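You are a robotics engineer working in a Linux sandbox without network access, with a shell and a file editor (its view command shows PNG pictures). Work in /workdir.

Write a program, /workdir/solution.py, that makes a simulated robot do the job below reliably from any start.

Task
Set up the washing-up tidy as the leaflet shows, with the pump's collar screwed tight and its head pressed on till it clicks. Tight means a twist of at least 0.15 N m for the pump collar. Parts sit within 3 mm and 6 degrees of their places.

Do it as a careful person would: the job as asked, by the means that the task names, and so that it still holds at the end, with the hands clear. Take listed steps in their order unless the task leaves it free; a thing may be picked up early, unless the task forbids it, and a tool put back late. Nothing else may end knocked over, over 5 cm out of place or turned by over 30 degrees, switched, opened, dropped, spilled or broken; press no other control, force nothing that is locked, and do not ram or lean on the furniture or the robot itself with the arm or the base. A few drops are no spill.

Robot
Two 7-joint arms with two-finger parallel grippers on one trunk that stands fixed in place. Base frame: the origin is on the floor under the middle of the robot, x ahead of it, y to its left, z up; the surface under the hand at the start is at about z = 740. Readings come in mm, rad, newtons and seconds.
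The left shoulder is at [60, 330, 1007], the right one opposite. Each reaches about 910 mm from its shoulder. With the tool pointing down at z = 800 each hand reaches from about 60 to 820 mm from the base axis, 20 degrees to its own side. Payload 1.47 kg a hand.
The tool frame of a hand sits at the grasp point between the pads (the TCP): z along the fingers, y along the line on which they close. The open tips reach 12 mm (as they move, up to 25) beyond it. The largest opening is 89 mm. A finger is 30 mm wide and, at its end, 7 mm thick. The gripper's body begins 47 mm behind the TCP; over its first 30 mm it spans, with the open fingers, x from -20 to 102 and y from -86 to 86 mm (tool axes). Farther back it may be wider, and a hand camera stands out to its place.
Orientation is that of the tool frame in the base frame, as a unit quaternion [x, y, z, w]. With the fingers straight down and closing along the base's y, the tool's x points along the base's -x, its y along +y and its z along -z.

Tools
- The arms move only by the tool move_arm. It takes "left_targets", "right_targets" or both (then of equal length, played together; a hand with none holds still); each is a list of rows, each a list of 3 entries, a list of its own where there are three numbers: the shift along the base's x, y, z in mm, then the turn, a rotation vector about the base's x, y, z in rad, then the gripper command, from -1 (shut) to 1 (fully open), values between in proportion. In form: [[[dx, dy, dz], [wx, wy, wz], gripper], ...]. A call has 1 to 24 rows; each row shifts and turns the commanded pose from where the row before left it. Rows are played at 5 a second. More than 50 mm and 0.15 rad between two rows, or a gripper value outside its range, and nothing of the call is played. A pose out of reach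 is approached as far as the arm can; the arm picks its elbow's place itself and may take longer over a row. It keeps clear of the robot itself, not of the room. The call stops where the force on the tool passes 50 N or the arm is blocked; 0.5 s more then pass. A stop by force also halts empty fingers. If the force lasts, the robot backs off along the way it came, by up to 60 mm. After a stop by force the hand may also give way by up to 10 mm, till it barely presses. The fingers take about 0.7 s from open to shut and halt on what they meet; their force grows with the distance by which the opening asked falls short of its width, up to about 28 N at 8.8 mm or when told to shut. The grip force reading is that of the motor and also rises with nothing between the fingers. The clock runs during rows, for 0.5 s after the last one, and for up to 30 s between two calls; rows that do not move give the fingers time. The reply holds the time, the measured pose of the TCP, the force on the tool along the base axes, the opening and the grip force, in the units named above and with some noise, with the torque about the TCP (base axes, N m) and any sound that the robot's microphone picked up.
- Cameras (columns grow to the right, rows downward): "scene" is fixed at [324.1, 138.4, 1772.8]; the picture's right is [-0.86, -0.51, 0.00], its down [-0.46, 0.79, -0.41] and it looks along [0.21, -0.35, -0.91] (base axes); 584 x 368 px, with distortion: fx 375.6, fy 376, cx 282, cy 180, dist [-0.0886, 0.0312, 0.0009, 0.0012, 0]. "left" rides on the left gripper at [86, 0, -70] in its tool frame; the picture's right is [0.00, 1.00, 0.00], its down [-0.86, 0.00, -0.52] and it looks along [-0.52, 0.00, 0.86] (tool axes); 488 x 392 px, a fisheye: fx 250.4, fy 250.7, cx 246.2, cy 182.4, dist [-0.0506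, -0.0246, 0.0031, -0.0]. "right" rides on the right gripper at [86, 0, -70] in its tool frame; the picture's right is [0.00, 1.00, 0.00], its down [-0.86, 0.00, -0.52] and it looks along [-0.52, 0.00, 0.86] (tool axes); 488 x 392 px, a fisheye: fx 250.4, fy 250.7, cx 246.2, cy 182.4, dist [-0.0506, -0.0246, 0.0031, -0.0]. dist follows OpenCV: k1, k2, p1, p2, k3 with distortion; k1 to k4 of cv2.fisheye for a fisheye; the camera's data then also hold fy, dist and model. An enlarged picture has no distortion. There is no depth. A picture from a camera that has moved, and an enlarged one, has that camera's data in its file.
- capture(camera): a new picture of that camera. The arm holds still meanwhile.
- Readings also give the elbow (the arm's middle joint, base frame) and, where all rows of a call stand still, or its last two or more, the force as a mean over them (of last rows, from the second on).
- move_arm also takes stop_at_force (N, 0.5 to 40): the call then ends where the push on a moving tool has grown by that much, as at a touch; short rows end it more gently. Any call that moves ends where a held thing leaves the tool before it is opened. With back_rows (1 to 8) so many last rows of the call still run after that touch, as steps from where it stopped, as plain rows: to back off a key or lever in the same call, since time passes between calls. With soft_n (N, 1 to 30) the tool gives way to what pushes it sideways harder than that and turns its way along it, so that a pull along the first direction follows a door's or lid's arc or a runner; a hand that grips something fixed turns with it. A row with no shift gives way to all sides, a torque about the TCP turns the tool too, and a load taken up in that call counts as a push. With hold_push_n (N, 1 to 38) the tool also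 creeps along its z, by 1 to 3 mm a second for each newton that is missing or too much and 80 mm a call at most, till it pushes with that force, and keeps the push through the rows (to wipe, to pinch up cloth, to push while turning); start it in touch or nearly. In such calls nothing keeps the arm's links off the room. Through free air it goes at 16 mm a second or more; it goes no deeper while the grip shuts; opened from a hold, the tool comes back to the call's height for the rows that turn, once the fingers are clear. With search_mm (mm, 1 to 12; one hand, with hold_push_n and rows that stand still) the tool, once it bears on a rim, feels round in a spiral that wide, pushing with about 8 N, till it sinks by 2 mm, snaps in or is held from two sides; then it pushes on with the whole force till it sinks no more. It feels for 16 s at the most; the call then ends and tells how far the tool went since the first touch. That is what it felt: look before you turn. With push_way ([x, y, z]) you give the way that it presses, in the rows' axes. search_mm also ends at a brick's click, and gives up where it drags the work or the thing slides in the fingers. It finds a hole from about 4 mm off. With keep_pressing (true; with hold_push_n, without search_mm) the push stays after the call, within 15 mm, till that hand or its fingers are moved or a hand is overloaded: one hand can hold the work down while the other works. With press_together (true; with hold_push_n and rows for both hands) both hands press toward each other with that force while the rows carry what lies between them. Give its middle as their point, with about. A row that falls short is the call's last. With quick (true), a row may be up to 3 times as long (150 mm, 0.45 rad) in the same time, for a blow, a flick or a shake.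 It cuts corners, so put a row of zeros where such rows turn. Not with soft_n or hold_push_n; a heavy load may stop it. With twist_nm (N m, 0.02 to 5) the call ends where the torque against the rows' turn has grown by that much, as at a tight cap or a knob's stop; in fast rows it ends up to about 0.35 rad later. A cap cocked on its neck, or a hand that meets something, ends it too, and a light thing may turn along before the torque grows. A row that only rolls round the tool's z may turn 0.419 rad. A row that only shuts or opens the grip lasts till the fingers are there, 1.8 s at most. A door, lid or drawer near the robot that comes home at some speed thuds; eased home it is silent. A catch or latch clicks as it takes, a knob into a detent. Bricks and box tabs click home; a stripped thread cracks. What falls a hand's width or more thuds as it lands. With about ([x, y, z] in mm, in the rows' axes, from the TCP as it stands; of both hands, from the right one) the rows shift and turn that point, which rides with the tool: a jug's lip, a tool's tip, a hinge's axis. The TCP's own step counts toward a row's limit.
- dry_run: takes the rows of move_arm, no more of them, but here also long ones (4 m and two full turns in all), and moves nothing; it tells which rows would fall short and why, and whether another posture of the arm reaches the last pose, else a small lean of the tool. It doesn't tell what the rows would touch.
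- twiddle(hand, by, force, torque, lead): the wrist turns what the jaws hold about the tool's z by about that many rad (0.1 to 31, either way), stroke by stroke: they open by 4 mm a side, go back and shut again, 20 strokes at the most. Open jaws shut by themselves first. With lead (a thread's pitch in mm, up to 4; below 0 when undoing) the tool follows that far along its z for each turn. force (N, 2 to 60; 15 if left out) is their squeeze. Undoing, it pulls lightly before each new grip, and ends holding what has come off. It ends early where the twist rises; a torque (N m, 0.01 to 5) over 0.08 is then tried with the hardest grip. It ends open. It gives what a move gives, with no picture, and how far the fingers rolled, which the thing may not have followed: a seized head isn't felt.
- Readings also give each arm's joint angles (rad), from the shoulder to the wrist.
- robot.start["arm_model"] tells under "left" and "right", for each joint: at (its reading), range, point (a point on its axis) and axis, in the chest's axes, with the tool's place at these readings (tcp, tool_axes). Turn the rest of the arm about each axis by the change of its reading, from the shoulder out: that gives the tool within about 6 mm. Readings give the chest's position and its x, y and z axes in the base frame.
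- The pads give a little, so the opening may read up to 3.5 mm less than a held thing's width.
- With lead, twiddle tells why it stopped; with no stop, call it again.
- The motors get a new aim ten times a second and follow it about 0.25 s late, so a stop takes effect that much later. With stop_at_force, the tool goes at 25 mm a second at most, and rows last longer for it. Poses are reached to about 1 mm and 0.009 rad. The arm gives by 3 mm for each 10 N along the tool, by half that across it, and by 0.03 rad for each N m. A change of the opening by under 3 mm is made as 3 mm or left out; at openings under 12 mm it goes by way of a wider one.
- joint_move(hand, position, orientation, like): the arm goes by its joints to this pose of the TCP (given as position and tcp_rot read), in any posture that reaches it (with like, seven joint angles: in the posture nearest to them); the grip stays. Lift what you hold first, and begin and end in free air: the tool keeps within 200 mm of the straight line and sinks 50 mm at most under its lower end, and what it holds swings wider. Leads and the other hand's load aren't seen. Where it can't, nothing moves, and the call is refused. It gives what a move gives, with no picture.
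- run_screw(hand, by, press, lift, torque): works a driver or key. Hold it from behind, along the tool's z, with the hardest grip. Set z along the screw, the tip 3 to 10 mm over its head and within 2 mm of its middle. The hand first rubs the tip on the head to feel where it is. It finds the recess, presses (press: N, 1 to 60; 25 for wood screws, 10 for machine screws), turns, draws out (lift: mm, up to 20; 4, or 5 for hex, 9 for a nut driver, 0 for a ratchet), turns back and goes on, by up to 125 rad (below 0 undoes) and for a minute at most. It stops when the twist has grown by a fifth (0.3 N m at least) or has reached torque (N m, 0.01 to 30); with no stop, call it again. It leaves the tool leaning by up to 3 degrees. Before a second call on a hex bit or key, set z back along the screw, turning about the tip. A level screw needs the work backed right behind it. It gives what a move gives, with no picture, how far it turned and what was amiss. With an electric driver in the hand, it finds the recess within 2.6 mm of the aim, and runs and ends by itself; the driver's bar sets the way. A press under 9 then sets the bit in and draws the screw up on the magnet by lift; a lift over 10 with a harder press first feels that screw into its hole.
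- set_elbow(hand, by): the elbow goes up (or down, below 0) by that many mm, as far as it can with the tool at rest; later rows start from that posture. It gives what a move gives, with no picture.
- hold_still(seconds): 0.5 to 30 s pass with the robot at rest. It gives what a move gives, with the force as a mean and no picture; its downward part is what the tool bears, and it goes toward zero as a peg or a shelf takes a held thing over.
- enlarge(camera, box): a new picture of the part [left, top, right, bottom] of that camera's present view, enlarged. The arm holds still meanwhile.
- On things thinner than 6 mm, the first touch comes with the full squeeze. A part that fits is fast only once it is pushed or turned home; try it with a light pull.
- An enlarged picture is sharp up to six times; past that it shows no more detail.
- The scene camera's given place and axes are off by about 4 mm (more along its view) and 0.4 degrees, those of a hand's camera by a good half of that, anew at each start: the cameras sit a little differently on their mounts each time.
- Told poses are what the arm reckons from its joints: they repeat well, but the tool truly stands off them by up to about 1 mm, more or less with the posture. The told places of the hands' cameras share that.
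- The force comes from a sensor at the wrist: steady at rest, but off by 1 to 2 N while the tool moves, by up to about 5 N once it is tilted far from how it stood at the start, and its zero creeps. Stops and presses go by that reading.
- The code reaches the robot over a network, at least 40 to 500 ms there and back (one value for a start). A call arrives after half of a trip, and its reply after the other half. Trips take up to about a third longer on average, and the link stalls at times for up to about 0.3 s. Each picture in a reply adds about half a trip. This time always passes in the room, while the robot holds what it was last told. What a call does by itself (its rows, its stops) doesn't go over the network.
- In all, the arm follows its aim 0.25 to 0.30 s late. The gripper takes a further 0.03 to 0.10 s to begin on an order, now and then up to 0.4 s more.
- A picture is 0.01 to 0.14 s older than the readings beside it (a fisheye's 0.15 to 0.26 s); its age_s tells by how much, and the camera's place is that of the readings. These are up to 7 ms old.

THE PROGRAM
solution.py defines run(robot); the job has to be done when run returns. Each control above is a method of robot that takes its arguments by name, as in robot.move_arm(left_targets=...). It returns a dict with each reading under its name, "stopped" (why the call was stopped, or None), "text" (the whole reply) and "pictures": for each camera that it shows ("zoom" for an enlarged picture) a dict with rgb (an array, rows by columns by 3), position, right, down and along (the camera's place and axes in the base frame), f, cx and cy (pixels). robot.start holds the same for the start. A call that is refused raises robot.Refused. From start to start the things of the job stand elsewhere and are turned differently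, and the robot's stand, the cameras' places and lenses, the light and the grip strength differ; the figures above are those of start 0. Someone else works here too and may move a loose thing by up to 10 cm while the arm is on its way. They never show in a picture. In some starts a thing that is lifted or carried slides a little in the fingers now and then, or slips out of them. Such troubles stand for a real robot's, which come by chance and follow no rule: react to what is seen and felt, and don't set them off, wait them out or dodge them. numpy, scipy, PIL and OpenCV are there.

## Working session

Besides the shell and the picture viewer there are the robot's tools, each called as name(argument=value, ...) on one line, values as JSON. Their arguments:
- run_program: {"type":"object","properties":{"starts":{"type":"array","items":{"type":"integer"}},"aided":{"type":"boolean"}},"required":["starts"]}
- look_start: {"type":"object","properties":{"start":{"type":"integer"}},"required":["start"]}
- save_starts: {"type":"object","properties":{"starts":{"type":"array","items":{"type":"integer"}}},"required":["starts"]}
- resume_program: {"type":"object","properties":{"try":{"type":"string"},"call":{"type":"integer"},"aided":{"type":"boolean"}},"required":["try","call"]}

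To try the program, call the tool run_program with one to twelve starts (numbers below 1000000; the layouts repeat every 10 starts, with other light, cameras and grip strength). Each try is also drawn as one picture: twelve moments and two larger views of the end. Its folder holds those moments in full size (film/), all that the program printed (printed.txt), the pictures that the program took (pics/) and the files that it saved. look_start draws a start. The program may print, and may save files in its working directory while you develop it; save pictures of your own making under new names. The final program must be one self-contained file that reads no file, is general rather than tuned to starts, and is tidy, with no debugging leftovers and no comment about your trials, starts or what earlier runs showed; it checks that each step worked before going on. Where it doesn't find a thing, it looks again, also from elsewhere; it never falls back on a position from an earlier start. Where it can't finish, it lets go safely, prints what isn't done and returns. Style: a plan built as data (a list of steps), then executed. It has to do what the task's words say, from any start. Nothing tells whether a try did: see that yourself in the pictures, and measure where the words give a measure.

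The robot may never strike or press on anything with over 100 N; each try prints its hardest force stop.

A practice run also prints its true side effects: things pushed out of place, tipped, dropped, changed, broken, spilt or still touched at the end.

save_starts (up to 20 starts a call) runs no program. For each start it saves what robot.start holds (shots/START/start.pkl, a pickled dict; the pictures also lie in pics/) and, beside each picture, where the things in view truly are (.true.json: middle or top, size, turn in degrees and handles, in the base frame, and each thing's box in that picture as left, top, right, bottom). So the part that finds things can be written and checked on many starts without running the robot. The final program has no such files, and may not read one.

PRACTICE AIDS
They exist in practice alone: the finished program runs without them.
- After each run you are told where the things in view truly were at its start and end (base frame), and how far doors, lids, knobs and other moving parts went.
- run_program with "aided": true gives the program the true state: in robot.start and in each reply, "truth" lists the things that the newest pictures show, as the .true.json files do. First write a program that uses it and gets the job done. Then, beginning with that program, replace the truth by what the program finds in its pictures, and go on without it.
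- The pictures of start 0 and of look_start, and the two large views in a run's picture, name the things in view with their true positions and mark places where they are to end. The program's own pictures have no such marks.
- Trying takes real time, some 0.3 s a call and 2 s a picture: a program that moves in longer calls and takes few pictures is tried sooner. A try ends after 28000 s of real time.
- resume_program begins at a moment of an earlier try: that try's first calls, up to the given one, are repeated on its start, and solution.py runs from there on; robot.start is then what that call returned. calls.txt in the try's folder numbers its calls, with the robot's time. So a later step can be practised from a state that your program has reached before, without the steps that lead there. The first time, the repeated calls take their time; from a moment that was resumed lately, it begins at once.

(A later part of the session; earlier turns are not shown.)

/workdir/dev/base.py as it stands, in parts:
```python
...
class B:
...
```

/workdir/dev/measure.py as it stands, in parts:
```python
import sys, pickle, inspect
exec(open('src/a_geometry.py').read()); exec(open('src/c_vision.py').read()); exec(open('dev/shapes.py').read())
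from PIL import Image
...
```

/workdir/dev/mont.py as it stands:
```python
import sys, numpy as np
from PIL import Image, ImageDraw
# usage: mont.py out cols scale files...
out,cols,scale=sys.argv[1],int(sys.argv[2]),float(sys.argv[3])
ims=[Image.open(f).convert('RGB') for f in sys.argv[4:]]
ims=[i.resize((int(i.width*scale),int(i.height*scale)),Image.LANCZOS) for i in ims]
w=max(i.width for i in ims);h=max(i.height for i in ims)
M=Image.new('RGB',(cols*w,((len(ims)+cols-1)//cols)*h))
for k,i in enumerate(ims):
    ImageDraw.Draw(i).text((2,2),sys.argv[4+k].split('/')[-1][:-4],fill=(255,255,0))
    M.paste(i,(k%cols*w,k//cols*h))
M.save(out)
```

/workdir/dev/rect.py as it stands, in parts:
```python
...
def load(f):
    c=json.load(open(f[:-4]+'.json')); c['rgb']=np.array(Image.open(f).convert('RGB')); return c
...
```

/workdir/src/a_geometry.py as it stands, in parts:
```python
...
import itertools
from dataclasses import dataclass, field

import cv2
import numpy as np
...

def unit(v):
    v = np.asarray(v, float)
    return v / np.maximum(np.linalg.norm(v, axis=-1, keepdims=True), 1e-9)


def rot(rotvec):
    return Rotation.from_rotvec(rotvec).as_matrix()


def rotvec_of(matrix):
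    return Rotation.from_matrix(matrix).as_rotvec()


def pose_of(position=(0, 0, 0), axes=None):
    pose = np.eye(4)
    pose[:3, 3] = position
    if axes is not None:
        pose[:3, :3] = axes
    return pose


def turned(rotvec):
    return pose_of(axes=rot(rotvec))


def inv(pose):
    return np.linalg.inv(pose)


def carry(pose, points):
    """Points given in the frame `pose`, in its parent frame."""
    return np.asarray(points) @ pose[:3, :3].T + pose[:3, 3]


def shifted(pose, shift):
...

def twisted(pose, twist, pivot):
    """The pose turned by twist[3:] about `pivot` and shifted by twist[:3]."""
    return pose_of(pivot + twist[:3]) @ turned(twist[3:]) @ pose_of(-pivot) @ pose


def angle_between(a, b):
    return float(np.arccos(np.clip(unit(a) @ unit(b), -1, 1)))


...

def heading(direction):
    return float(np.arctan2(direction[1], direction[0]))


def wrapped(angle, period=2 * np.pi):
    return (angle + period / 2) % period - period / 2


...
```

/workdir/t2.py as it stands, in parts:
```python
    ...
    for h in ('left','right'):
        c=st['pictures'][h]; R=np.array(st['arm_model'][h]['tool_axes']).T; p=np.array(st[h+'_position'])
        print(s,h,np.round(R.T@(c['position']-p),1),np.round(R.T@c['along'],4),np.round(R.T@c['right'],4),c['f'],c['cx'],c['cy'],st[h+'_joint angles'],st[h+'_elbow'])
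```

```bash
cd /workdir && python3 -c "
import json,glob
for s in (8,9):
    T={}
    for f in glob.glob(f'shots/{s}/pics/*.true.json')+glob.glob(f'shots/{s+10}/pics/*.true.json'):
        for t in json.load(open(f))['things']: T[t['name']]=t
    print('layout',s)
    for n,t in sorted(T.items()): print('   ',{k:v for k,v in t.items() if k!='box'})
"; python3 - <<'E'
import pickle
D,T=pickle.load(open('/workdir/runs/008_start1/data.pkl','rb'))
print(T)
E
cat runs/008_start1/printed.txt | head -30; ls runs/008_start1
```

```text
layout 8
    {'name': 'brown carton back top flap', 'centre': [452.0, 845.0, 751.0], 'handles': [[482.0, 845.0, 751.0]], 'moves': 'turns', 'axis': [0.0, 1.0, 0.0], 'pivot': [414.0, 845.0, 751.0], 'now': 0.0, 'shut_open': [90.0, 0.0]}
    {'name': 'brown carton back wall', 'centre': [366.0, 845.0, 751.0], 'moves': 'turns', 'axis': [-1.0, 0.0, 0.0], 'pivot': [366.0, 740.0, 749.0], 'now': 178.0, 'shut_open': [90.0, 0.0]}
    {'name': 'brown carton right top flap', 'centre': [448.0, 815.0, 744.0], 'handles': [[478.0, 815.0, 744.0]], 'moves': 'turns', 'axis': [0.0, -1.0, 0.03], 'pivot': [410.0, 815.0, 744.0], 'now': -0.0, 'shut_open': [90.0, 0.0]}
    {'name': 'brown carton right wall', 'centre': [366.0, 815.0, 744.0], 'moves': 'turns', 'axis': [-1.0, 0.0, 0.0], 'pivot': [366.0, 890.0, 743.0], 'now': 2.0, 'shut_open': [90.0, 0.0]}
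    {'name': 'brush dish', 'centre': [718.0, -357.0, 763.0], 'size': [54.0, 54.0, 26.0], 'yaw': 129.0, 'tilt': 0, 'foot_top_z': [750.0, 776.0]}
    {'name': 'carton leaflet', 'centre': [754.0, 860.0, 873.0], 'size': [420.0, 193.0, 265.0], 'yaw': -90.0, 'tilt': 0, 'foot_top_z': [740.0, 1005.0]}
    {'name': 'cloth rail', 'centre': [704.0, -150.0, 823.0], 'size': [128.0, 6.0, 139.0], 'yaw': -90.0, 'tilt': 0, 'foot_top_z': [754.0, 893.0]}
    {'name': 'palm brush', 'centre': [765.0, -246.0, 778.0], 'size': [42.0, 42.0, 72.0], 'yaw': -94.0, 'tilt': 55, 'foot_top_z': [736.0, 819.0]}
    {'name': 'pump barrel', 'centre': [651.0, 45.0, 823.0], 'size': [26.0, 26.0, 139.0], 'yaw': -90.0, 'tilt': 0, 'foot_top_z': [754.0, 893.0]}
    {'name': 'pump collar', 'centre': [746.0, 65.0, 749.0], 'size': [36.0, 36.0, 18.0], 'yaw': -171.0, 'tilt': 0, 'foot_top_z': [740.0, 758.0]}
    {'name': 'pump head', 'centre': [663.0, -200.0, 761.0], 'size': [59.0, 24.0, 22.0], 'yaw': 109.0, 'tilt': 0, 'foot_top_z': [750.0, 772.0]}
    {'name': 'red tape gun', 'centre': [390.0, 594.0, 769.0], 'size': [307.0, 125.0, 58.0], 'yaw': 10.0, 'tilt': 0, 'foot_top_z': [740.0, 798.0], 'handles': [[301.0, 561.0, 769.0]]}
    {'name': 'sponge cradle', 'centre': [489.0, -425.0, 766.0], 'size': [82.0, 54.0, 42.0], 'yaw': -47.0, 'tilt': 8, 'foot_top_z': [740.0, 793.0]}
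    {'name': 'square flask', 'centre': [576.0, 22.0, 810.0], 'size': [52.0, 52.0, 120.0], 'yaw': -85.0, 'tilt': 0, 'foot_top_z': [750.0, 870.0]}
    {'name': 'tidy parts board', 'centre': [586.0, -140.0, 767.0], 'size': [560.0, 270.0, 54.0], 'yaw': -90.0, 'tilt': 0, 'foot_top_z': [740.0, 794.0]}
    {'name': 'tidy tray', 'centre': [561.0, -140.0, 762.0], 'size': [240.0, 104.0, 24.0], 'yaw': -90.0, 'tilt': 0, 'foot_top_z': [750.0, 774.0]}
layout 9
    {'name': 'brush dish', 'centre': [616.0, -205.0, 763.0], 'size': [54.0, 54.0, 26.0], 'yaw': -90.0, 'tilt': 0, 'foot_top_z': [750.0, 776.0]}
    {'name': 'cloth rail', 'centre': [704.0, 0.0, 823.0], 'size': [128.0, 6.0, 139.0], 'yaw': -90.0, 'tilt': 0, 'foot_top_z': [754.0, 893.0]}
    {'name': 'palm brush', 'centre': [671.0, -140.0, 786.0], 'size': [42.0, 42.0, 72.0], 'yaw': -90.0, 'tilt': 0, 'foot_top_z': [750.0, 822.0]}
    {'name': 'pump barrel', 'centre': [651.0, 195.0, 823.0], 'size': [26.0, 26.0, 139.0], 'yaw': -90.0, 'tilt': 0, 'foot_top_z': [754.0, 893.0]}
    {'name': 'pump collar', 'centre': [709.0, 212.0, 759.0], 'size': [36.0, 36.0, 18.0], 'yaw': -3.0, 'tilt': 0, 'foot_top_z': [750.0, 768.0]}
    {'name': 'pump head', 'centre': [666.0, 38.0, 761.0], 'size': [59.0, 24.0, 22.0], 'yaw': -90.0, 'tilt': 0, 'foot_top_z': [750.0, 772.0]}
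    {'name': 'red tape gun', 'centre': [390.0, 744.0, 769.0], 'size': [307.0, 125.0, 58.0], 'yaw': 10.0, 'tilt': 0, 'foot_top_z': [740.0, 798.0], 'handles': [[301.0, 711.0, 769.0]]}
    {'name': 'sponge cradle', 'centre': [444.0, 2.0, 770.0], 'size': [82.0, 54.0, 42.0], 'yaw': -113.0, 'tilt': 13, 'foot_top_z': [740.0, 800.0]}
    {'name': 'square flask', 'centre': [629.0, 371.0, 766.0], 'size': [52.0, 52.0, 120.0], 'yaw': 75.0, 'tilt': 90, 'foot_top_z': [740.0, 792.0]}
    {'name': 'tidy parts board', 'centre': [586.0, 10.0, 767.0], 'size': [560.0, 270.0, 54.0], 'yaw': -90.0, 'tilt': 0, 'foot_top_z': [740.0, 794.0]}
    {'name': 'tidy tray', 'centre': [561.0, 10.0, 762.0], 'size': [240.0, 104.0, 24.0], 'yaw': -90.0, 'tilt': 0, 'foot_top_z': [750.0, 774.0]}
{'sponge cradle': array([ 492., -235.,  771.]), 'brush dish': array([ 616., -205.,  763.]), 'palm brush': array([ 698., -176.,  786.]), 'square flask': array([585., 205., 810.]), 'pump barrel': array([651., 195., 823.]), 'cloth rail': array([704.,   0., 823.]), 'pump collar': array([742., 175., 749.]), 'pump head': array([672.,  29., 761.]), 'tidy tray': array([561.,  10., 762.]), 'tidy parts board': array([586.,  10., 767.])}
goto left [ 400  400 1050] err [-0.7 -0.7 -1.3] 0.3 [0.555, -0.565, -0.585, 2.227, -0.302, 1.408, -3.047] []
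goto right [492.3 -20.  961. ] err [ 0.1 -0.8  1. ] 0.0 [0.829, 0.215, -0.229, 1.796, 0.052, 1.138, -2.559] []
1.93 times; it has an f, cx and cy of its own 483.4 (488, 488, 3)
goto right [530.1  16.9 926.7] err [ 0.5 -1.1  0.1] 0.4 [0.904, 0.436, -0.332, 1.602, 0.154, 1.131, -1.728] []
1.43 times; it has an f, cx and cy of its own 356.9 (488, 488, 3)
goto right [561.   29.5 905.8] err [-1.   1.7 -1.1] 0.4 [0.976, 0.644, -0.457, 1.375, 0.206, 1.229, -1.058] []
1.16 times; it has an f, cx and cy of its own 290.0 (488, 488, 3)
goto right [569.8  -9.5 914.1] err [0.1 0.4 0.7] 0.3 [1.021, 0.429, -0.553, 1.74, 0.361, 0.897, -0.552] []
1.25 times; it has an f, cx and cy of its own 312.5 (488, 488, 3)
goto right [432.4 -20.  926.2] err [ 0.7 -0.4  1. ] 0.5 [1.126, -0.059, -0.358, 2.311, -0.422, 0.667, -2.077] []
1.94 times; it has an f, cx and cy of its own 485.5 (488, 488, 3)
goto right [482.1 -56.8 931.1] err [-0.   0.2 -0. ] 0.1 [1.04, 0.04, -0.461, 2.157, -0.009, 0.78, -2.991] []
1.83 times; it has an f, cx and cy of its own 458.5 (488, 488, 3)
goto right [482.1 -56.6 980. ] err [-0.6  0.1 -0.5] 0.2 [1.035, -0.021, -0.447, 2.075, -0.044, 0.918, -2.967] []
STOP stopped in row 6 (right hand): the arm was blocked; the commanded pose is now the measured one
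goto right [ 365.9 -250.5  980. ] err [ 7.5 14.  -1.6] 2.1 [0.67, -1.025, -0.351, 2.939, -0.707, 0.716, -2.466] []
goto right [ 365.9 -250.5  868.5] err [ 0.8 -0.3  0.5] 0.4 [0.257, -0.639, -0.297, 3.117, -1.175, 0.091, -2.152] []
4.44 times; it has an f, cx and cy of its own 1112.9 (488, 488, 3)
STOP stopped in row 3 (right hand): the arm was blocked (forearm on something outside); the commanded pose is now the measured one
goto right [ 366.7 -250.8  980. ] err [  0.   -0.5 -18.5] 0.1 [0.616, -1.089, -0.394, 3.016, -0.768, 0.684, -2.454] []
goto right [ 436.7 -169.1  980. ] err [0.4 0.1 0. ] 0.3 [0.628, -0.243, -0.087, 2.283, -0.323, 1.082, -1.578] []
goto right [ 436.7 -169.1  906.1] err [-0.2 -0.4  0.4] 0.2 [0.611, -0.152, -0.091, 2.416, -0.367, 0.862, -1.513] []
4.44 times; it has an f, cx and cy of its own 1111.5 (488, 488, 3)
goto right [ 436.5 -169.5  980. ] err [-0.1 -0.5 -0.3] 0.3 [0.618, -0.251, -0.079, 2.292, -0.321, 1.073, -1.581] []
goto right [ 476.5 -108.9  980. ] err [-0.   0.2  0. ] 0.3 [0.682, 0.251, 0.058, 1.733, -0.497, 1.548, -0.833] []
goto right [ 476.5 -108.9  868.5] err [ 0.3 -0.3  0.2] 0.4 [0.665, 0.38, 0.058, 1.873, -0.532, 1.311, -0.714] []
4.44 times; it has an f, cx and cy of its own 1111.5 (488, 488, 3)
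goto right [ 476.8 -109.2  980. ] err [-0.5 -0.1 -0.1] 0.5 [0.667, 0.251, 0.075, 1.731, -0.499, 1.55, -0.84] []
goto right [ 516.1 -235.   980. ] err [0.6 0.4 0. ] 0.4 [0.178, 0.346, -0.016, 1.532, 0.077, 1.689, -2.988] []
goto right [ 516.1 -235.   899.9] err [-0.1 -0.2 -0. ] 0.3 [0.22, 0.405, -0.061, 1.679, 0.089, 1.494, -3.007] []
calls.txt
data.pkl
film
film.png
pics
printed.txt
solution.py
```

```bash
cd /workdir && python3 - <<'E'
s=open('src/a_geometry.py').read()
s=s.replace('''def carry(pose, points):
    """Points given in the frame `pose`, in its parent frame."""
    return np.asarray(points) @ pose[:3, :3].T + pose[:3, 3]
''','''def carry(pose, points):
    """Points given in the frame `pose`, in its parent frame; for a stack of poses, a stack of them."""
    origin = pose[:3, 3] if pose.ndim == 2 else pose[..., None, :3, 3]
    return np.asarray(points) @ pose[..., :3, :3].swapaxes(-1, -2) + origin
''')
s=s.replace('''def pose_of(position=(0, 0, 0), axes=None):
    pose = np.eye(4)
    pose[:3, 3] = position
    if axes is not None:
        pose[:3, :3] = axes
    return pose
''','''def pose_of(position=(0, 0, 0), axes=np.eye(3)):
    """A pose, or a stack of poses from stacks of positions or axes."""
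    pose = np.zeros(np.broadcast_shapes(np.shape(position)[:-1], np.shape(axes)[:-2]) + (4, 4))
    pose[..., :3, :3], pose[..., :3, 3], pose[..., 3, 3] = axes, position, 1
    return pose
''')
s=s.replace('''def twisted(pose, twist, pivot):''','''def backed(tool, by):
    """The tool's pose drawn back along its fingers."""
    return tool @ pose_of(np.multiply.outer(by, -Z))


def spins(count):
    """Turns about z, evenly spread round the circle."""
    return turned(np.outer(np.arange(count) * 2 * np.pi / count, Z))


def twisted(pose, twist, pivot):''')
s=s.replace('''    return float(np.arccos(np.clip(unit(a) @ unit(b), -1, 1)))''','''    return np.arccos(np.clip((unit(a) * unit(b)).sum(axis=-1), -1, 1))''')
s=s.replace('''def heading(direction):
    return float(np.arctan2(direction[1], direction[0]))''','''def heading(direction):
    return np.arctan2(direction[..., 1], direction[..., 0])''')
s=s.replace('''def unit(v):
    v = np.asarray(v, float)
    return v / np.maximum(np.linalg.norm(v, axis=-1, keepdims=True), 1e-9)
''','''def length(v):
    return np.linalg.norm(v, axis=-1)


def unit(v):
    return np.asarray(v, float) / np.maximum(length(v), 1e-9)[..., None]
''')
s=s.replace("from dataclasses import dataclass, field\n","from dataclasses import dataclass, field\nfrom functools import lru_cache\n")
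open('src/a_geometry.py','w').write(s)
E
cat > src/b_body.py <<'E'


# ---------------------------------------------------------------- the robot's body

TABLE = 740.0
WIDE_OPEN = 88.8
CAMERA = pose_of((85.8, 0, -70.3), np.column_stack([Y, unit((-0.8559, 0, -0.5172)), unit((-0.5172, 0, 0.8559))]))
PARKED = np.array([0.0, -0.55, 0.0, 2.15, 0.0, 1.45, -2.5])
LOWEST = np.array([-1.7, -1.3, -0.9, 0.58, -2.2, -1.4, -2.88])     # joint ranges, with room to spare
HIGHEST = np.array([1.7, 1.7, 0.9, 2.8, 2.2, 2.4, 2.88])


def tip_length(opening):
    """How far the finger tips reach beyond the TCP."""
    return np.sqrt(55 ** 2 - (opening / 2 - 8.9) ** 2) - 30


def ball_block(low, high, radius):
    """Balls (x, y, z, radius) that fill a box."""
    spans = [np.linspace(a + radius, b - radius, int(np.ceil((b - a) / (1.4 * radius) - 0.42))) if b - a > 2 * radius
             else [(a + b) / 2] for a, b in zip(low, high)]
    return np.array([(*centre, radius) for centre in itertools.product(*spans)])


def ball_row(start, end, radius):
    count = int(np.ceil(length(np.subtract(end, start)) / (0.8 * radius))) + 1
    return np.column_stack([np.linspace(start, end, count), np.full(count, radius)])


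@lru_cache(None)
def hand_balls(opening):
    """Balls that cover a gripper with its camera, in the tool's frame."""
    pad, tip = opening / 2, tip_length(opening)
    knuckle = (0, np.interp(opening, (0, 44, 89), (38, 58, 73)), np.interp(opening, (0, 44, 89), (-39, -52, -68)))
    finger = np.vstack([ball_block((-16, pad, tip - 44), (16, pad + 6.5, tip), 3.25),
                        ball_block((-9, pad, tip - 52), (9, pad + 14, tip - 7), 7),
                        ball_row((0, pad + 14, tip - 56), knuckle, 16)])
    return np.vstack([finger, finger * [1, -1, 1, 1],
                      ball_block((-24, -56, -90), (24, 56, -45), 20), ball_block((-42, -56, -155), (42, 56, -70), 28),
                      ball_block((68, -16, -101), (112, 16, -54), 16), ball_row((80, 0, -92), (37, 0, -120), 16),
                      ball_block((-61, -30, -128), (-29, 30, -72), 16), ball_row((0, 0, -150), (0, 0, -250), 50)])


class Arm:
    """One arm: its kinematics, its last readings and what it holds."""

    def __init__(self, hand, start):
        model = start['arm_model'][hand]
        chest = pose_of(start['chest position'], np.transpose(start['chest axes']))
        self.hand, self.lens = hand, start['pictures'][hand]
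        self.zero = np.array(model['at'])
        self.pivots, self.axes = carry(chest, model['point']), unit(model['axis']) @ chest[:3, :3].T
        self.zero_tool = chest @ pose_of(model['tcp'], rot(rotvec_of(np.transpose(model['tool_axes']))))
        shoulder, _, upper, elbow, wrist = self.pivots[:5]
        bend = wrist + self.axes[4] * (self.axes[4] @ (elbow - wrist))
        self.limbs = {2: ball_row(shoulder, upper, 75), 3: np.vstack([[*elbow, 85], ball_row(bend, wrist, 60)]),
                      4: ball_row(wrist - 35 * self.axes[5], wrist + 35 * self.axes[5], 60)}
        self.mount = np.eye(4)      # where the camera truly sits, in the frame of its told pose
        self.order = 1.0            # the gripper's standing command
        self.held = None            # the thing in the fingers
        self.hold = None            # its pose in the tool's frame
        self.read(start)

    def read(self, reply):
        self.tool = pose_of(reply[f'{self.hand}_position'], Rotation.from_quat(reply[f'{self.hand}_tcp_rot']).as_matrix())
        self.joints = np.array(reply[f'{self.hand}_joint angles'])
        self.opening = reply[f'{self.hand}_opening']
        self.force = np.array(reply[f'{self.hand}_wrist_force'])
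        if self.held:
            self.held.pose = self.tool @ self.hold

    def links(self, joints):
        """For each row of joint angles, how each link has moved from the model's posture."""
        turns = rot(((joints - self.zero)[..., None] * self.axes).reshape(-1, 3)).reshape(-1, 7, 3, 3)
        links = pose_of(self.pivots - (turns @ self.pivots[..., None])[..., 0], turns)
        for i in range(1, 7):
            links[:, i] = links[:, i - 1] @ links[:, i]
        return links

    def tools(self, joints):
        return self.links(joints)[:, 6] @ self.zero_tool

    def solve(self, targets, seeds=None):
        """Joint angles with the elbow up for a stack of tool poses, and which of them are in reach."""
        joints = np.array(np.broadcast_to(PARKED if seeds is None else seeds, (len(targets), 7)))
        if seeds is None:
            joints[:, 0] = self.axes[0, 2] * heading(backed(targets, 250)[:, :3, 3] - self.pivots[0])
        for damping in np.geomspace(60, 3, 18 if seeds is None else 10):
            links = self.links(joints)
            tools = links[:, 6] @ self.zero_tool
            axes = (links[:, :6, :3, :3] @ self.axes[:6, :, None])[..., 0]
            pivots = (links[:, :6, :3, :3] @ self.pivots[:6, :, None])[..., 0] + links[:, :6, :3, 3]
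            effects = np.concatenate([np.cross(axes, tools[:, None, :3, 3] - pivots),
                                      200 * np.cross(axes, tools[:, None, :3, 2])], axis=2)
            misses = np.hstack([(targets - tools)[:, :3, 3], 200 * (targets - tools)[:, :3, 2]])
            pull = (damping * np.array([0, 0, 0.9, 0, 0.25, 0])) ** 2
            steps = np.linalg.solve(effects @ effects.swapaxes(1, 2) + np.diag(pull + damping ** 2),
                                    effects @ misses[..., None] - (pull * joints[:, :6])[..., None])[..., 0]
            steps /= np.maximum(np.abs(steps).max(axis=1, keepdims=True) / 0.5, 1)
            joints[:, :6] = np.clip(joints[:, :6] + steps, LOWEST[:6], HIGHEST[:6])
        left = inv(self.tools(joints)) @ targets
        joints[:, 6] += heading(left[:, :3, 0]) * np.sign(self.axes[6] @ self.zero_tool[:3, 2])
        if seeds is None:
            joints[:, 6] = wrapped(joints[:, 6])
        return joints, (length(left[:, :3, 3]) < 1.5) & (length(left[:, :2, 2]) < 0.01) & (np.abs(joints[:, 6]) < HIGHEST[6])

    def limb_balls(self, joints):
        links = self.links(joints)
        return np.concatenate([moved_balls(links[:, link], balls) for link, balls in self.limbs.items()], axis=1)

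    def balls(self, joints, loaded=True):
        """Balls that cover the arm, its hand and its load in each of these postures."""
        balls = hand_balls(round(self.opening))
        if self.held and loaded:
            balls = np.vstack([balls, moved_balls(self.hold, self.held.balls)])
        return np.concatenate([self.limb_balls(joints), moved_balls(self.tools(joints), balls)], axis=1)


def moved_balls(poses, balls):
    centres = carry(poses, balls[:, :3])
    return np.concatenate([centres, np.broadcast_to(balls[:, 3:], centres.shape[:-1] + (1,))], axis=-1)


def strain(joints):
    """How awkward postures are: a swung elbow, a stretched or folded arm, a straight wrist, a joint near its end."""
    _, _, swing, elbow, twist, wrist, roll = np.abs(joints).T
    excesses = [swing / 0.45, twist / 1.6, (1.0 - elbow) / 0.4, (elbow - 2.45) / 0.25,
                (0.45 - wrist) / 0.35, (wrist - 2.0) / 0.3, (roll - 2.55) / 0.35]
    return sum(np.maximum(excess, 0) ** 2 for excess in excesses)
E
cat > t1.py <<'E'
import pickle,time
for f in ('a_geometry','b_body'): exec(open(f'src/{f}.py').read())
from PIL import Image, ImageDraw
st=pickle.load(open('shots/0/start.pkl','rb'))
A={h:Arm(h,st) for h in ('left','right')}
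print(len(hand_balls(88)), A['left'].limb_balls(PARKED[None]).shape)
for h,a in A.items():
    print(h,np.round(a.tools(PARKED[None])[0],2))
    rng=np.random.default_rng(0)
    q=rng.uniform([-1,-.6,0,.7,-1.2,-.5,-2.8],[1,1.2,0,2.7,1.2,2.2,2.8],(500,7))
    T=a.tools(q); t=time.time(); j,ok=a.solve(T); print(time.time()-t,ok.mean(),np.quantile(np.abs(j-q).max(1)[ok],[.5,.9,.99]),np.quantile(np.abs(j[ok,2]),[.5,.9,.99]))
    print(np.round(q[~ok][:6],2),np.round(j[~ok][:6],2))
ims=[]
for s in (0,3,5,12):
    st=pickle.load(open(f'shots/{s}/start.pkl','rb')); c=st['pictures']['scene']
    im=Image.fromarray(c['rgb']).resize((1168,736)); d=ImageDraw.Draw(im)
    R=np.array([c['right'],c['down'],c['along']])
    for h in ('left','right'):
        a=Arm(h,st); B=a.balls(a.joints[None])[0]; L=(B[:,:3]-c['position'])@R.T
        u=cv2.projectPoints(L,np.zeros(3),np.zeros(3),np.array([[c['f'],0,c['cx']],[0,c['fy'],c['cy']],[0,0,1]]),c['dist'])[0][:,0]*2
        m=np.zeros((736,1168),'u1')
        for p,l,b in zip(u,L,B): cv2.circle(m,(int(p[0]),int(p[1])),int(2*c['f']*b[3]/l[2]),1,-1)
        for cnt in cv2.findContours(m,cv2.RETR_LIST,cv2.CHAIN_APPROX_NONE)[0]: d.point([tuple(p[0]) for p in cnt],fill=(255,0,0))
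    im.save(f'/tmp/b{s}.png')
E
python3 t1.py && python3 dev/mont.py /tmp/m.png 2 0.7 /tmp/b0.png /tmp/b3.png /tmp/b5.png /tmp/b12.png
```

```text
219 (1, 19, 4)
left [[-8.00000e-01 -6.00000e-01  9.00000e-02  3.94280e+02]
 [-6.00000e-01  8.00000e-01 -0.00000e+00  3.30050e+02]
 [-7.00000e-02 -5.00000e-02 -1.00000e+00  1.11273e+03]
 [ 0.00000e+00  0.00000e+00  0.00000e+00  1.00000e+00]]
0.028459787368774414 0.978 [0.02908285 0.42813831 1.59726846] [0.02097659 0.09814212 0.23025864]
[[ 0.94 -0.57  0.    2.66  1.1  -0.1   2.65]
 [ 0.44 -0.57  0.    1.73  1.03 -0.32  1.91]
 [ 0.9  -0.55  0.    0.76  0.4   0.09  0.43]
 [-0.93 -0.28  0.    0.73  0.15  0.02  1.49]
 [ 0.81 -0.58  0.    0.89  0.89  2.09 -2.61]
 [ 0.42 -0.23  0.    1.36  0.2  -0.22  2.78]] [[ 0.98 -0.6  -0.16  2.76  0.38 -0.13 -3.04]
 [ 0.22 -0.6  -0.05  1.87  0.14 -0.27  2.9 ]
 [-1.57 -0.41 -0.34  1.32  2.2   1.41  0.68]
 [ 1.14 -0.49 -0.06  0.79 -2.2   0.58  1.93]
 [-1.7  -0.12  0.9   0.58 -0.59  2.4   1.17]
 [ 0.4  -0.23 -0.03  1.36  0.04 -0.22  2.96]]
right [[-8.00000e-01  6.00000e-01  9.00000e-02  3.94520e+02]
 [ 6.00000e-01  8.00000e-01  0.00000e+00 -3.29910e+02]
 [-7.00000e-02  5.00000e-02 -1.00000e+00  1.11279e+03]
 [ 0.00000e+00  0.00000e+00  0.00000e+00  1.00000e+00]]
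0.0279541015625 0.978 [0.0290042  0.42866899 1.59684696] [0.02097569 0.09784379 0.23002361]
[[ 0.94 -0.57  0.    2.66  1.1  -0.1   2.65]
 [ 0.44 -0.57  0.    1.73  1.03 -0.32  1.91]
 [ 0.9  -0.55  0.    0.76  0.4   0.09  0.43]
 [-0.93 -0.28  0.    0.73  0.15  0.02  1.49]
 [ 0.81 -0.58  0.    0.89  0.89  2.09 -2.61]
 [ 0.42 -0.23  0.    1.36  0.2  -0.22  2.78]] [[ 0.98 -0.6  -0.16  2.76  0.38 -0.13 -3.04]
 [ 0.22 -0.6  -0.05  1.87  0.14 -0.27  2.91]
 [-1.58 -0.41 -0.34  1.32  2.2   1.41  0.68]
 [ 1.14 -0.49 -0.06  0.79 -2.2   0.58  1.94]
 [-1.7  -0.12  0.9   0.58 -0.59  2.4   1.17]
 [ 0.4  -0.23 -0.03  1.36  0.04 -0.22  2.96]]
```

View /tmp/m.png

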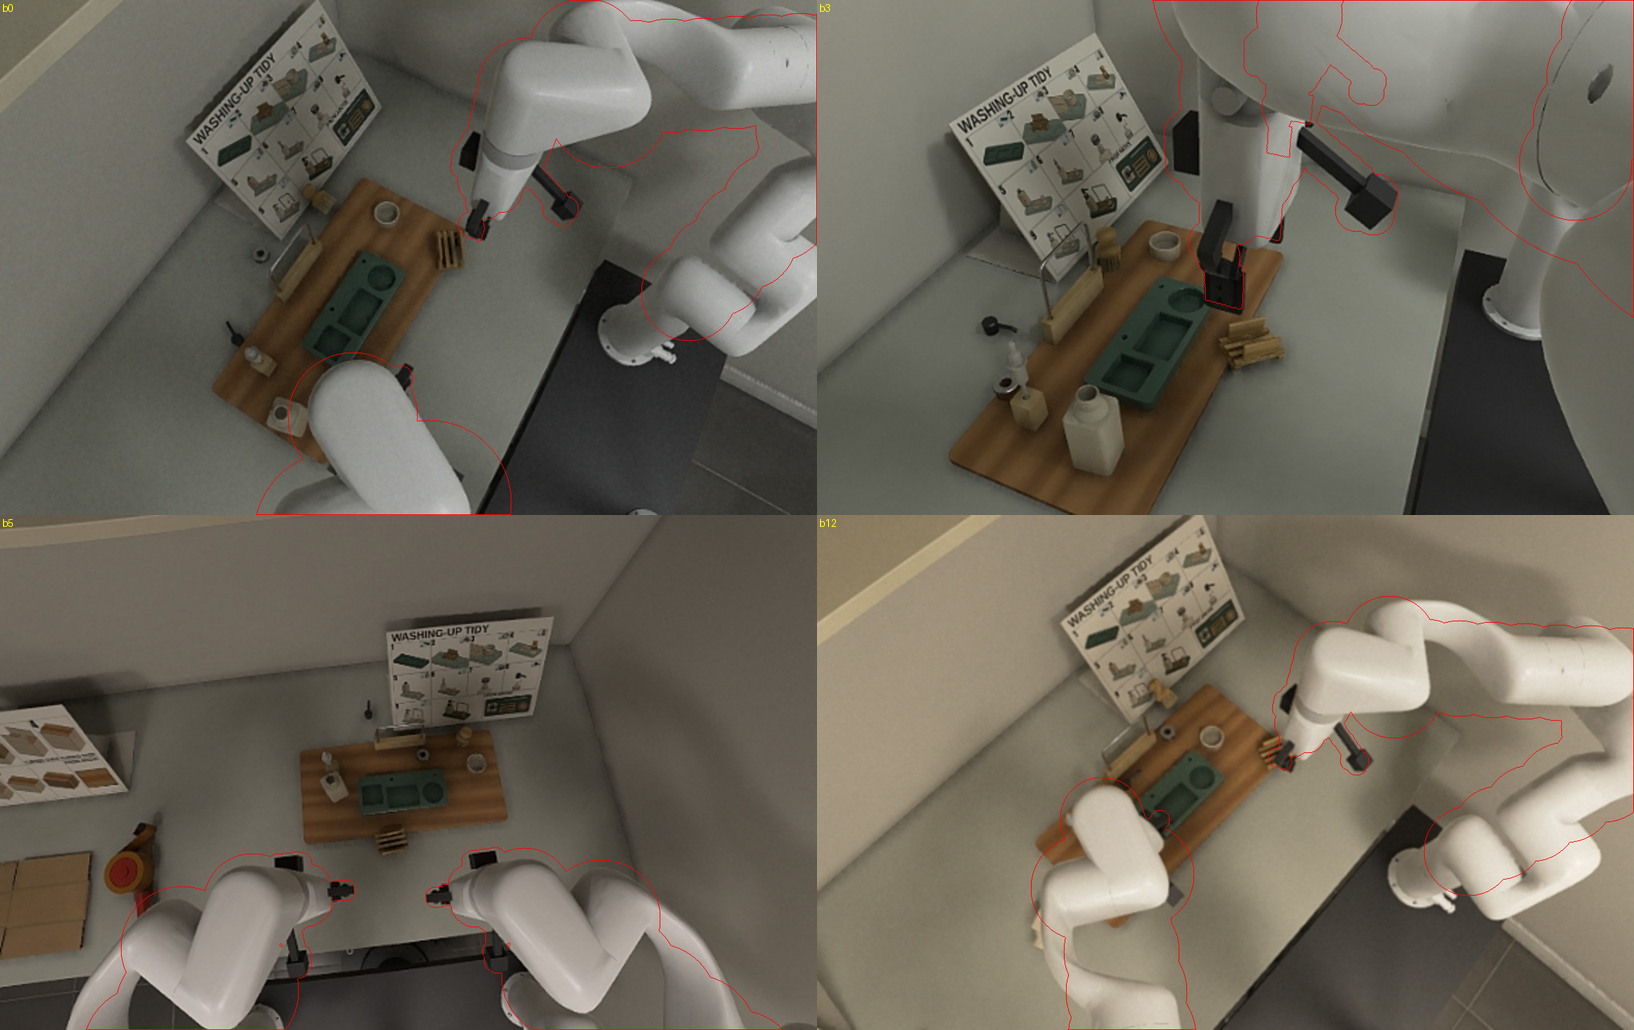

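```bash
cd /workdir && python3 - <<'E'
s=open('src/b_body.py').read()
a=s.index("        shoulder, _, upper, elbow, wrist"); b=s.index("        self.mount = ")
s=s[:a]+'''        shoulder, _, upper, elbow, wrist = self.pivots[:5]
        forearm = self.axes[4] * (self.axes[4] @ (elbow - wrist))
        outward = self.axes * np.sign(shoulder[1])
        bulge = wrist + 80 * outward[5]
        self.limbs = {1: ball_row(shoulder - 60 * outward[1], upper, 75),
                      3: np.vstack([ball_row(elbow - 40 * outward[3], elbow + 60 * outward[3], 65),
                                    ball_row(wrist + forearm, wrist + 0.6 * forearm, 60)]),
                      4: np.vstack([ball_row(wrist + 0.55 * forearm, bulge + 0.25 * forearm, 52),
                                    ball_row(bulge + 0.25 * forearm, bulge, 48)]),
                      5: np.vstack([ball_row(bulge, wrist - 25 * outward[5], 50), ball_row(wrist, backed(self.zero_tool, 250)[:3, 3], 52)])}
'''+s[b:]
open('src/b_body.py','w').write(s)
s=open('t1.py').read()
s=s.replace("(0,3,5,12)","(0,8,5,12,15,16)")
a=s.index("for h,a in A.items()"); b=s.index("ims=[]"); s=s[:a]+s[b:]
open('t1.py','w').write(s)
E
python3 t1.py && python3 dev/mont.py /tmp/m.png 3 0.5 /tmp/b0.png /tmp/b8.png /tmp/b5.png /tmp/b12.png /tmp/b15.png /tmp/b16.png
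```

```text
219 (1, 29, 4)
```

View /tmp/m.png

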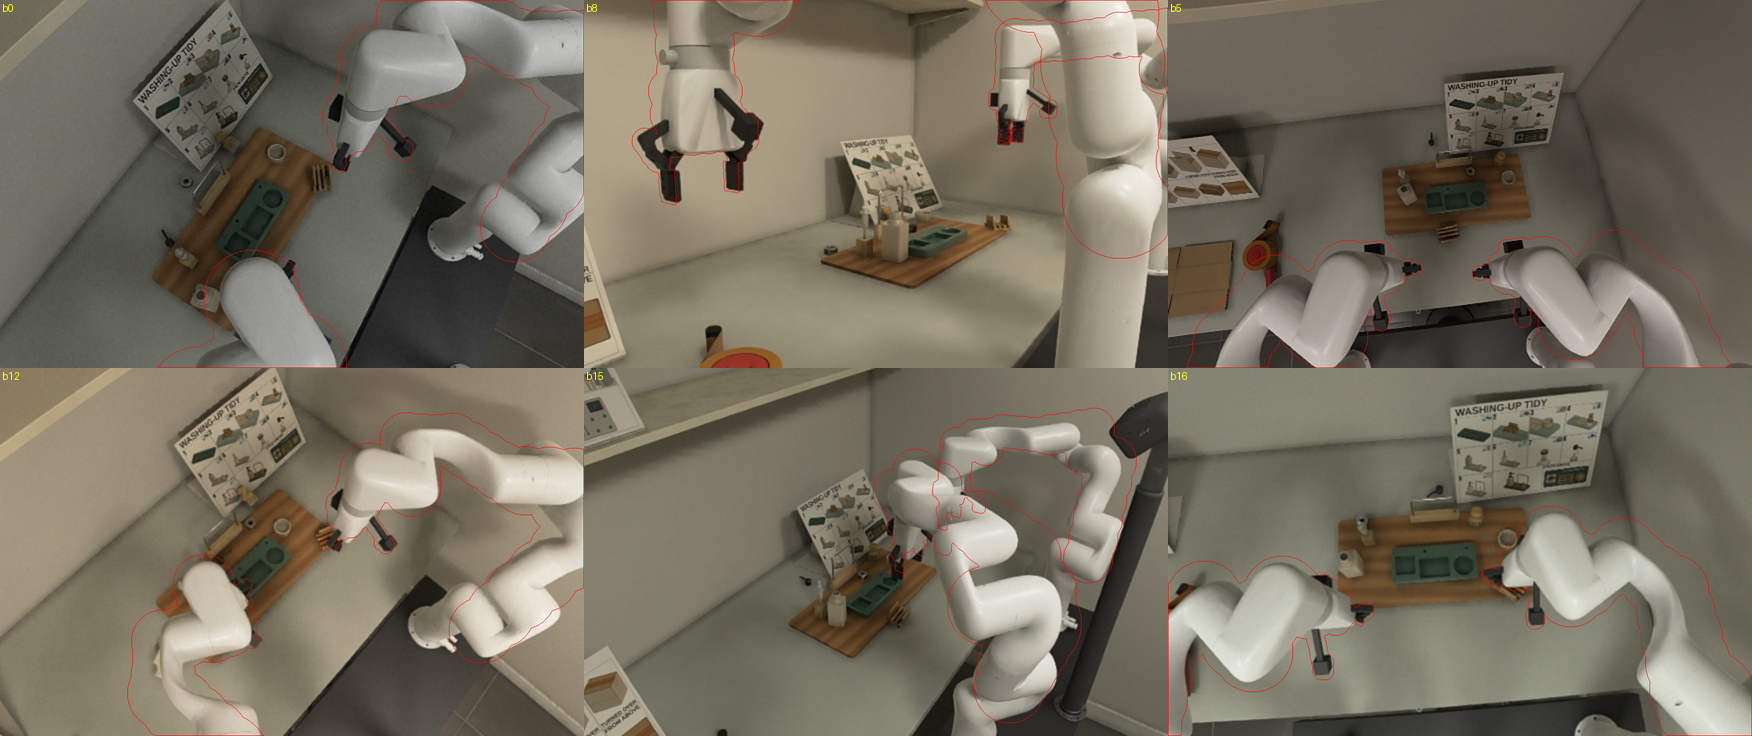

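```bash
cd /workdir && cat > t2.py <<'E'
import pickle,numpy as np,cv2
from PIL import Image, ImageDraw
for s in (0,8,15,12):
    st=pickle.load(open(f'shots/{s}/start.pkl','rb')); c=st['pictures']['scene']
    im=Image.fromarray(c['rgb']).resize((1168,736)); d=ImageDraw.Draw(im)
    R=np.array([c['right'],c['down'],c['along']]); dx=50 if s%10==5 else 0
    def line(P,col):
        L=(np.array(P,float)-c['position'])@R.T; L=L[(L[:,2]>50)&(np.hypot(L[:,0],L[:,1])<1.1*L[:,2])]
        if len(L)<2: return
        u=cv2.projectPoints(L,np.zeros(3),np.zeros(3),np.array([[c['f'],0,c['cx']],[0,c['fy'],c['cy']],[0,0,1]]),c['dist'])[0][:,0]*2
        d.line([tuple(p) for p in u],fill=col)
    ty={0:-90,8:-140,5:-90,2:-90}[s%10]
    ys=np.linspace(-900,1200,100)
    for (x,z),col in (((760,1460),'red'),((760,1520),'blue'),((820,1460),'lime'),((1000,740),'yellow'),((250,740),'cyan')): line([(x+dx,y,z) for y in ys],col)
    line([(x,ty-600,740) for x in np.linspace(200,1000,30)],'magenta')
    im.save(f'/tmp/b{s}.png'); print(s,c['position'])
E
python3 t2.py && python3 dev/mont.py /tmp/m.png 2 0.6 /tmp/b0.png /tmp/b8.png /tmp/b15.png /tmp/b12.png
```

```text
0 [ 324.1  138.4 1772.8]
8 [ -32.1  940.3 1130.3]
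15 [-106.9  997.5 1800.5]
12 [ 241.7  109.1 1855.9]
```

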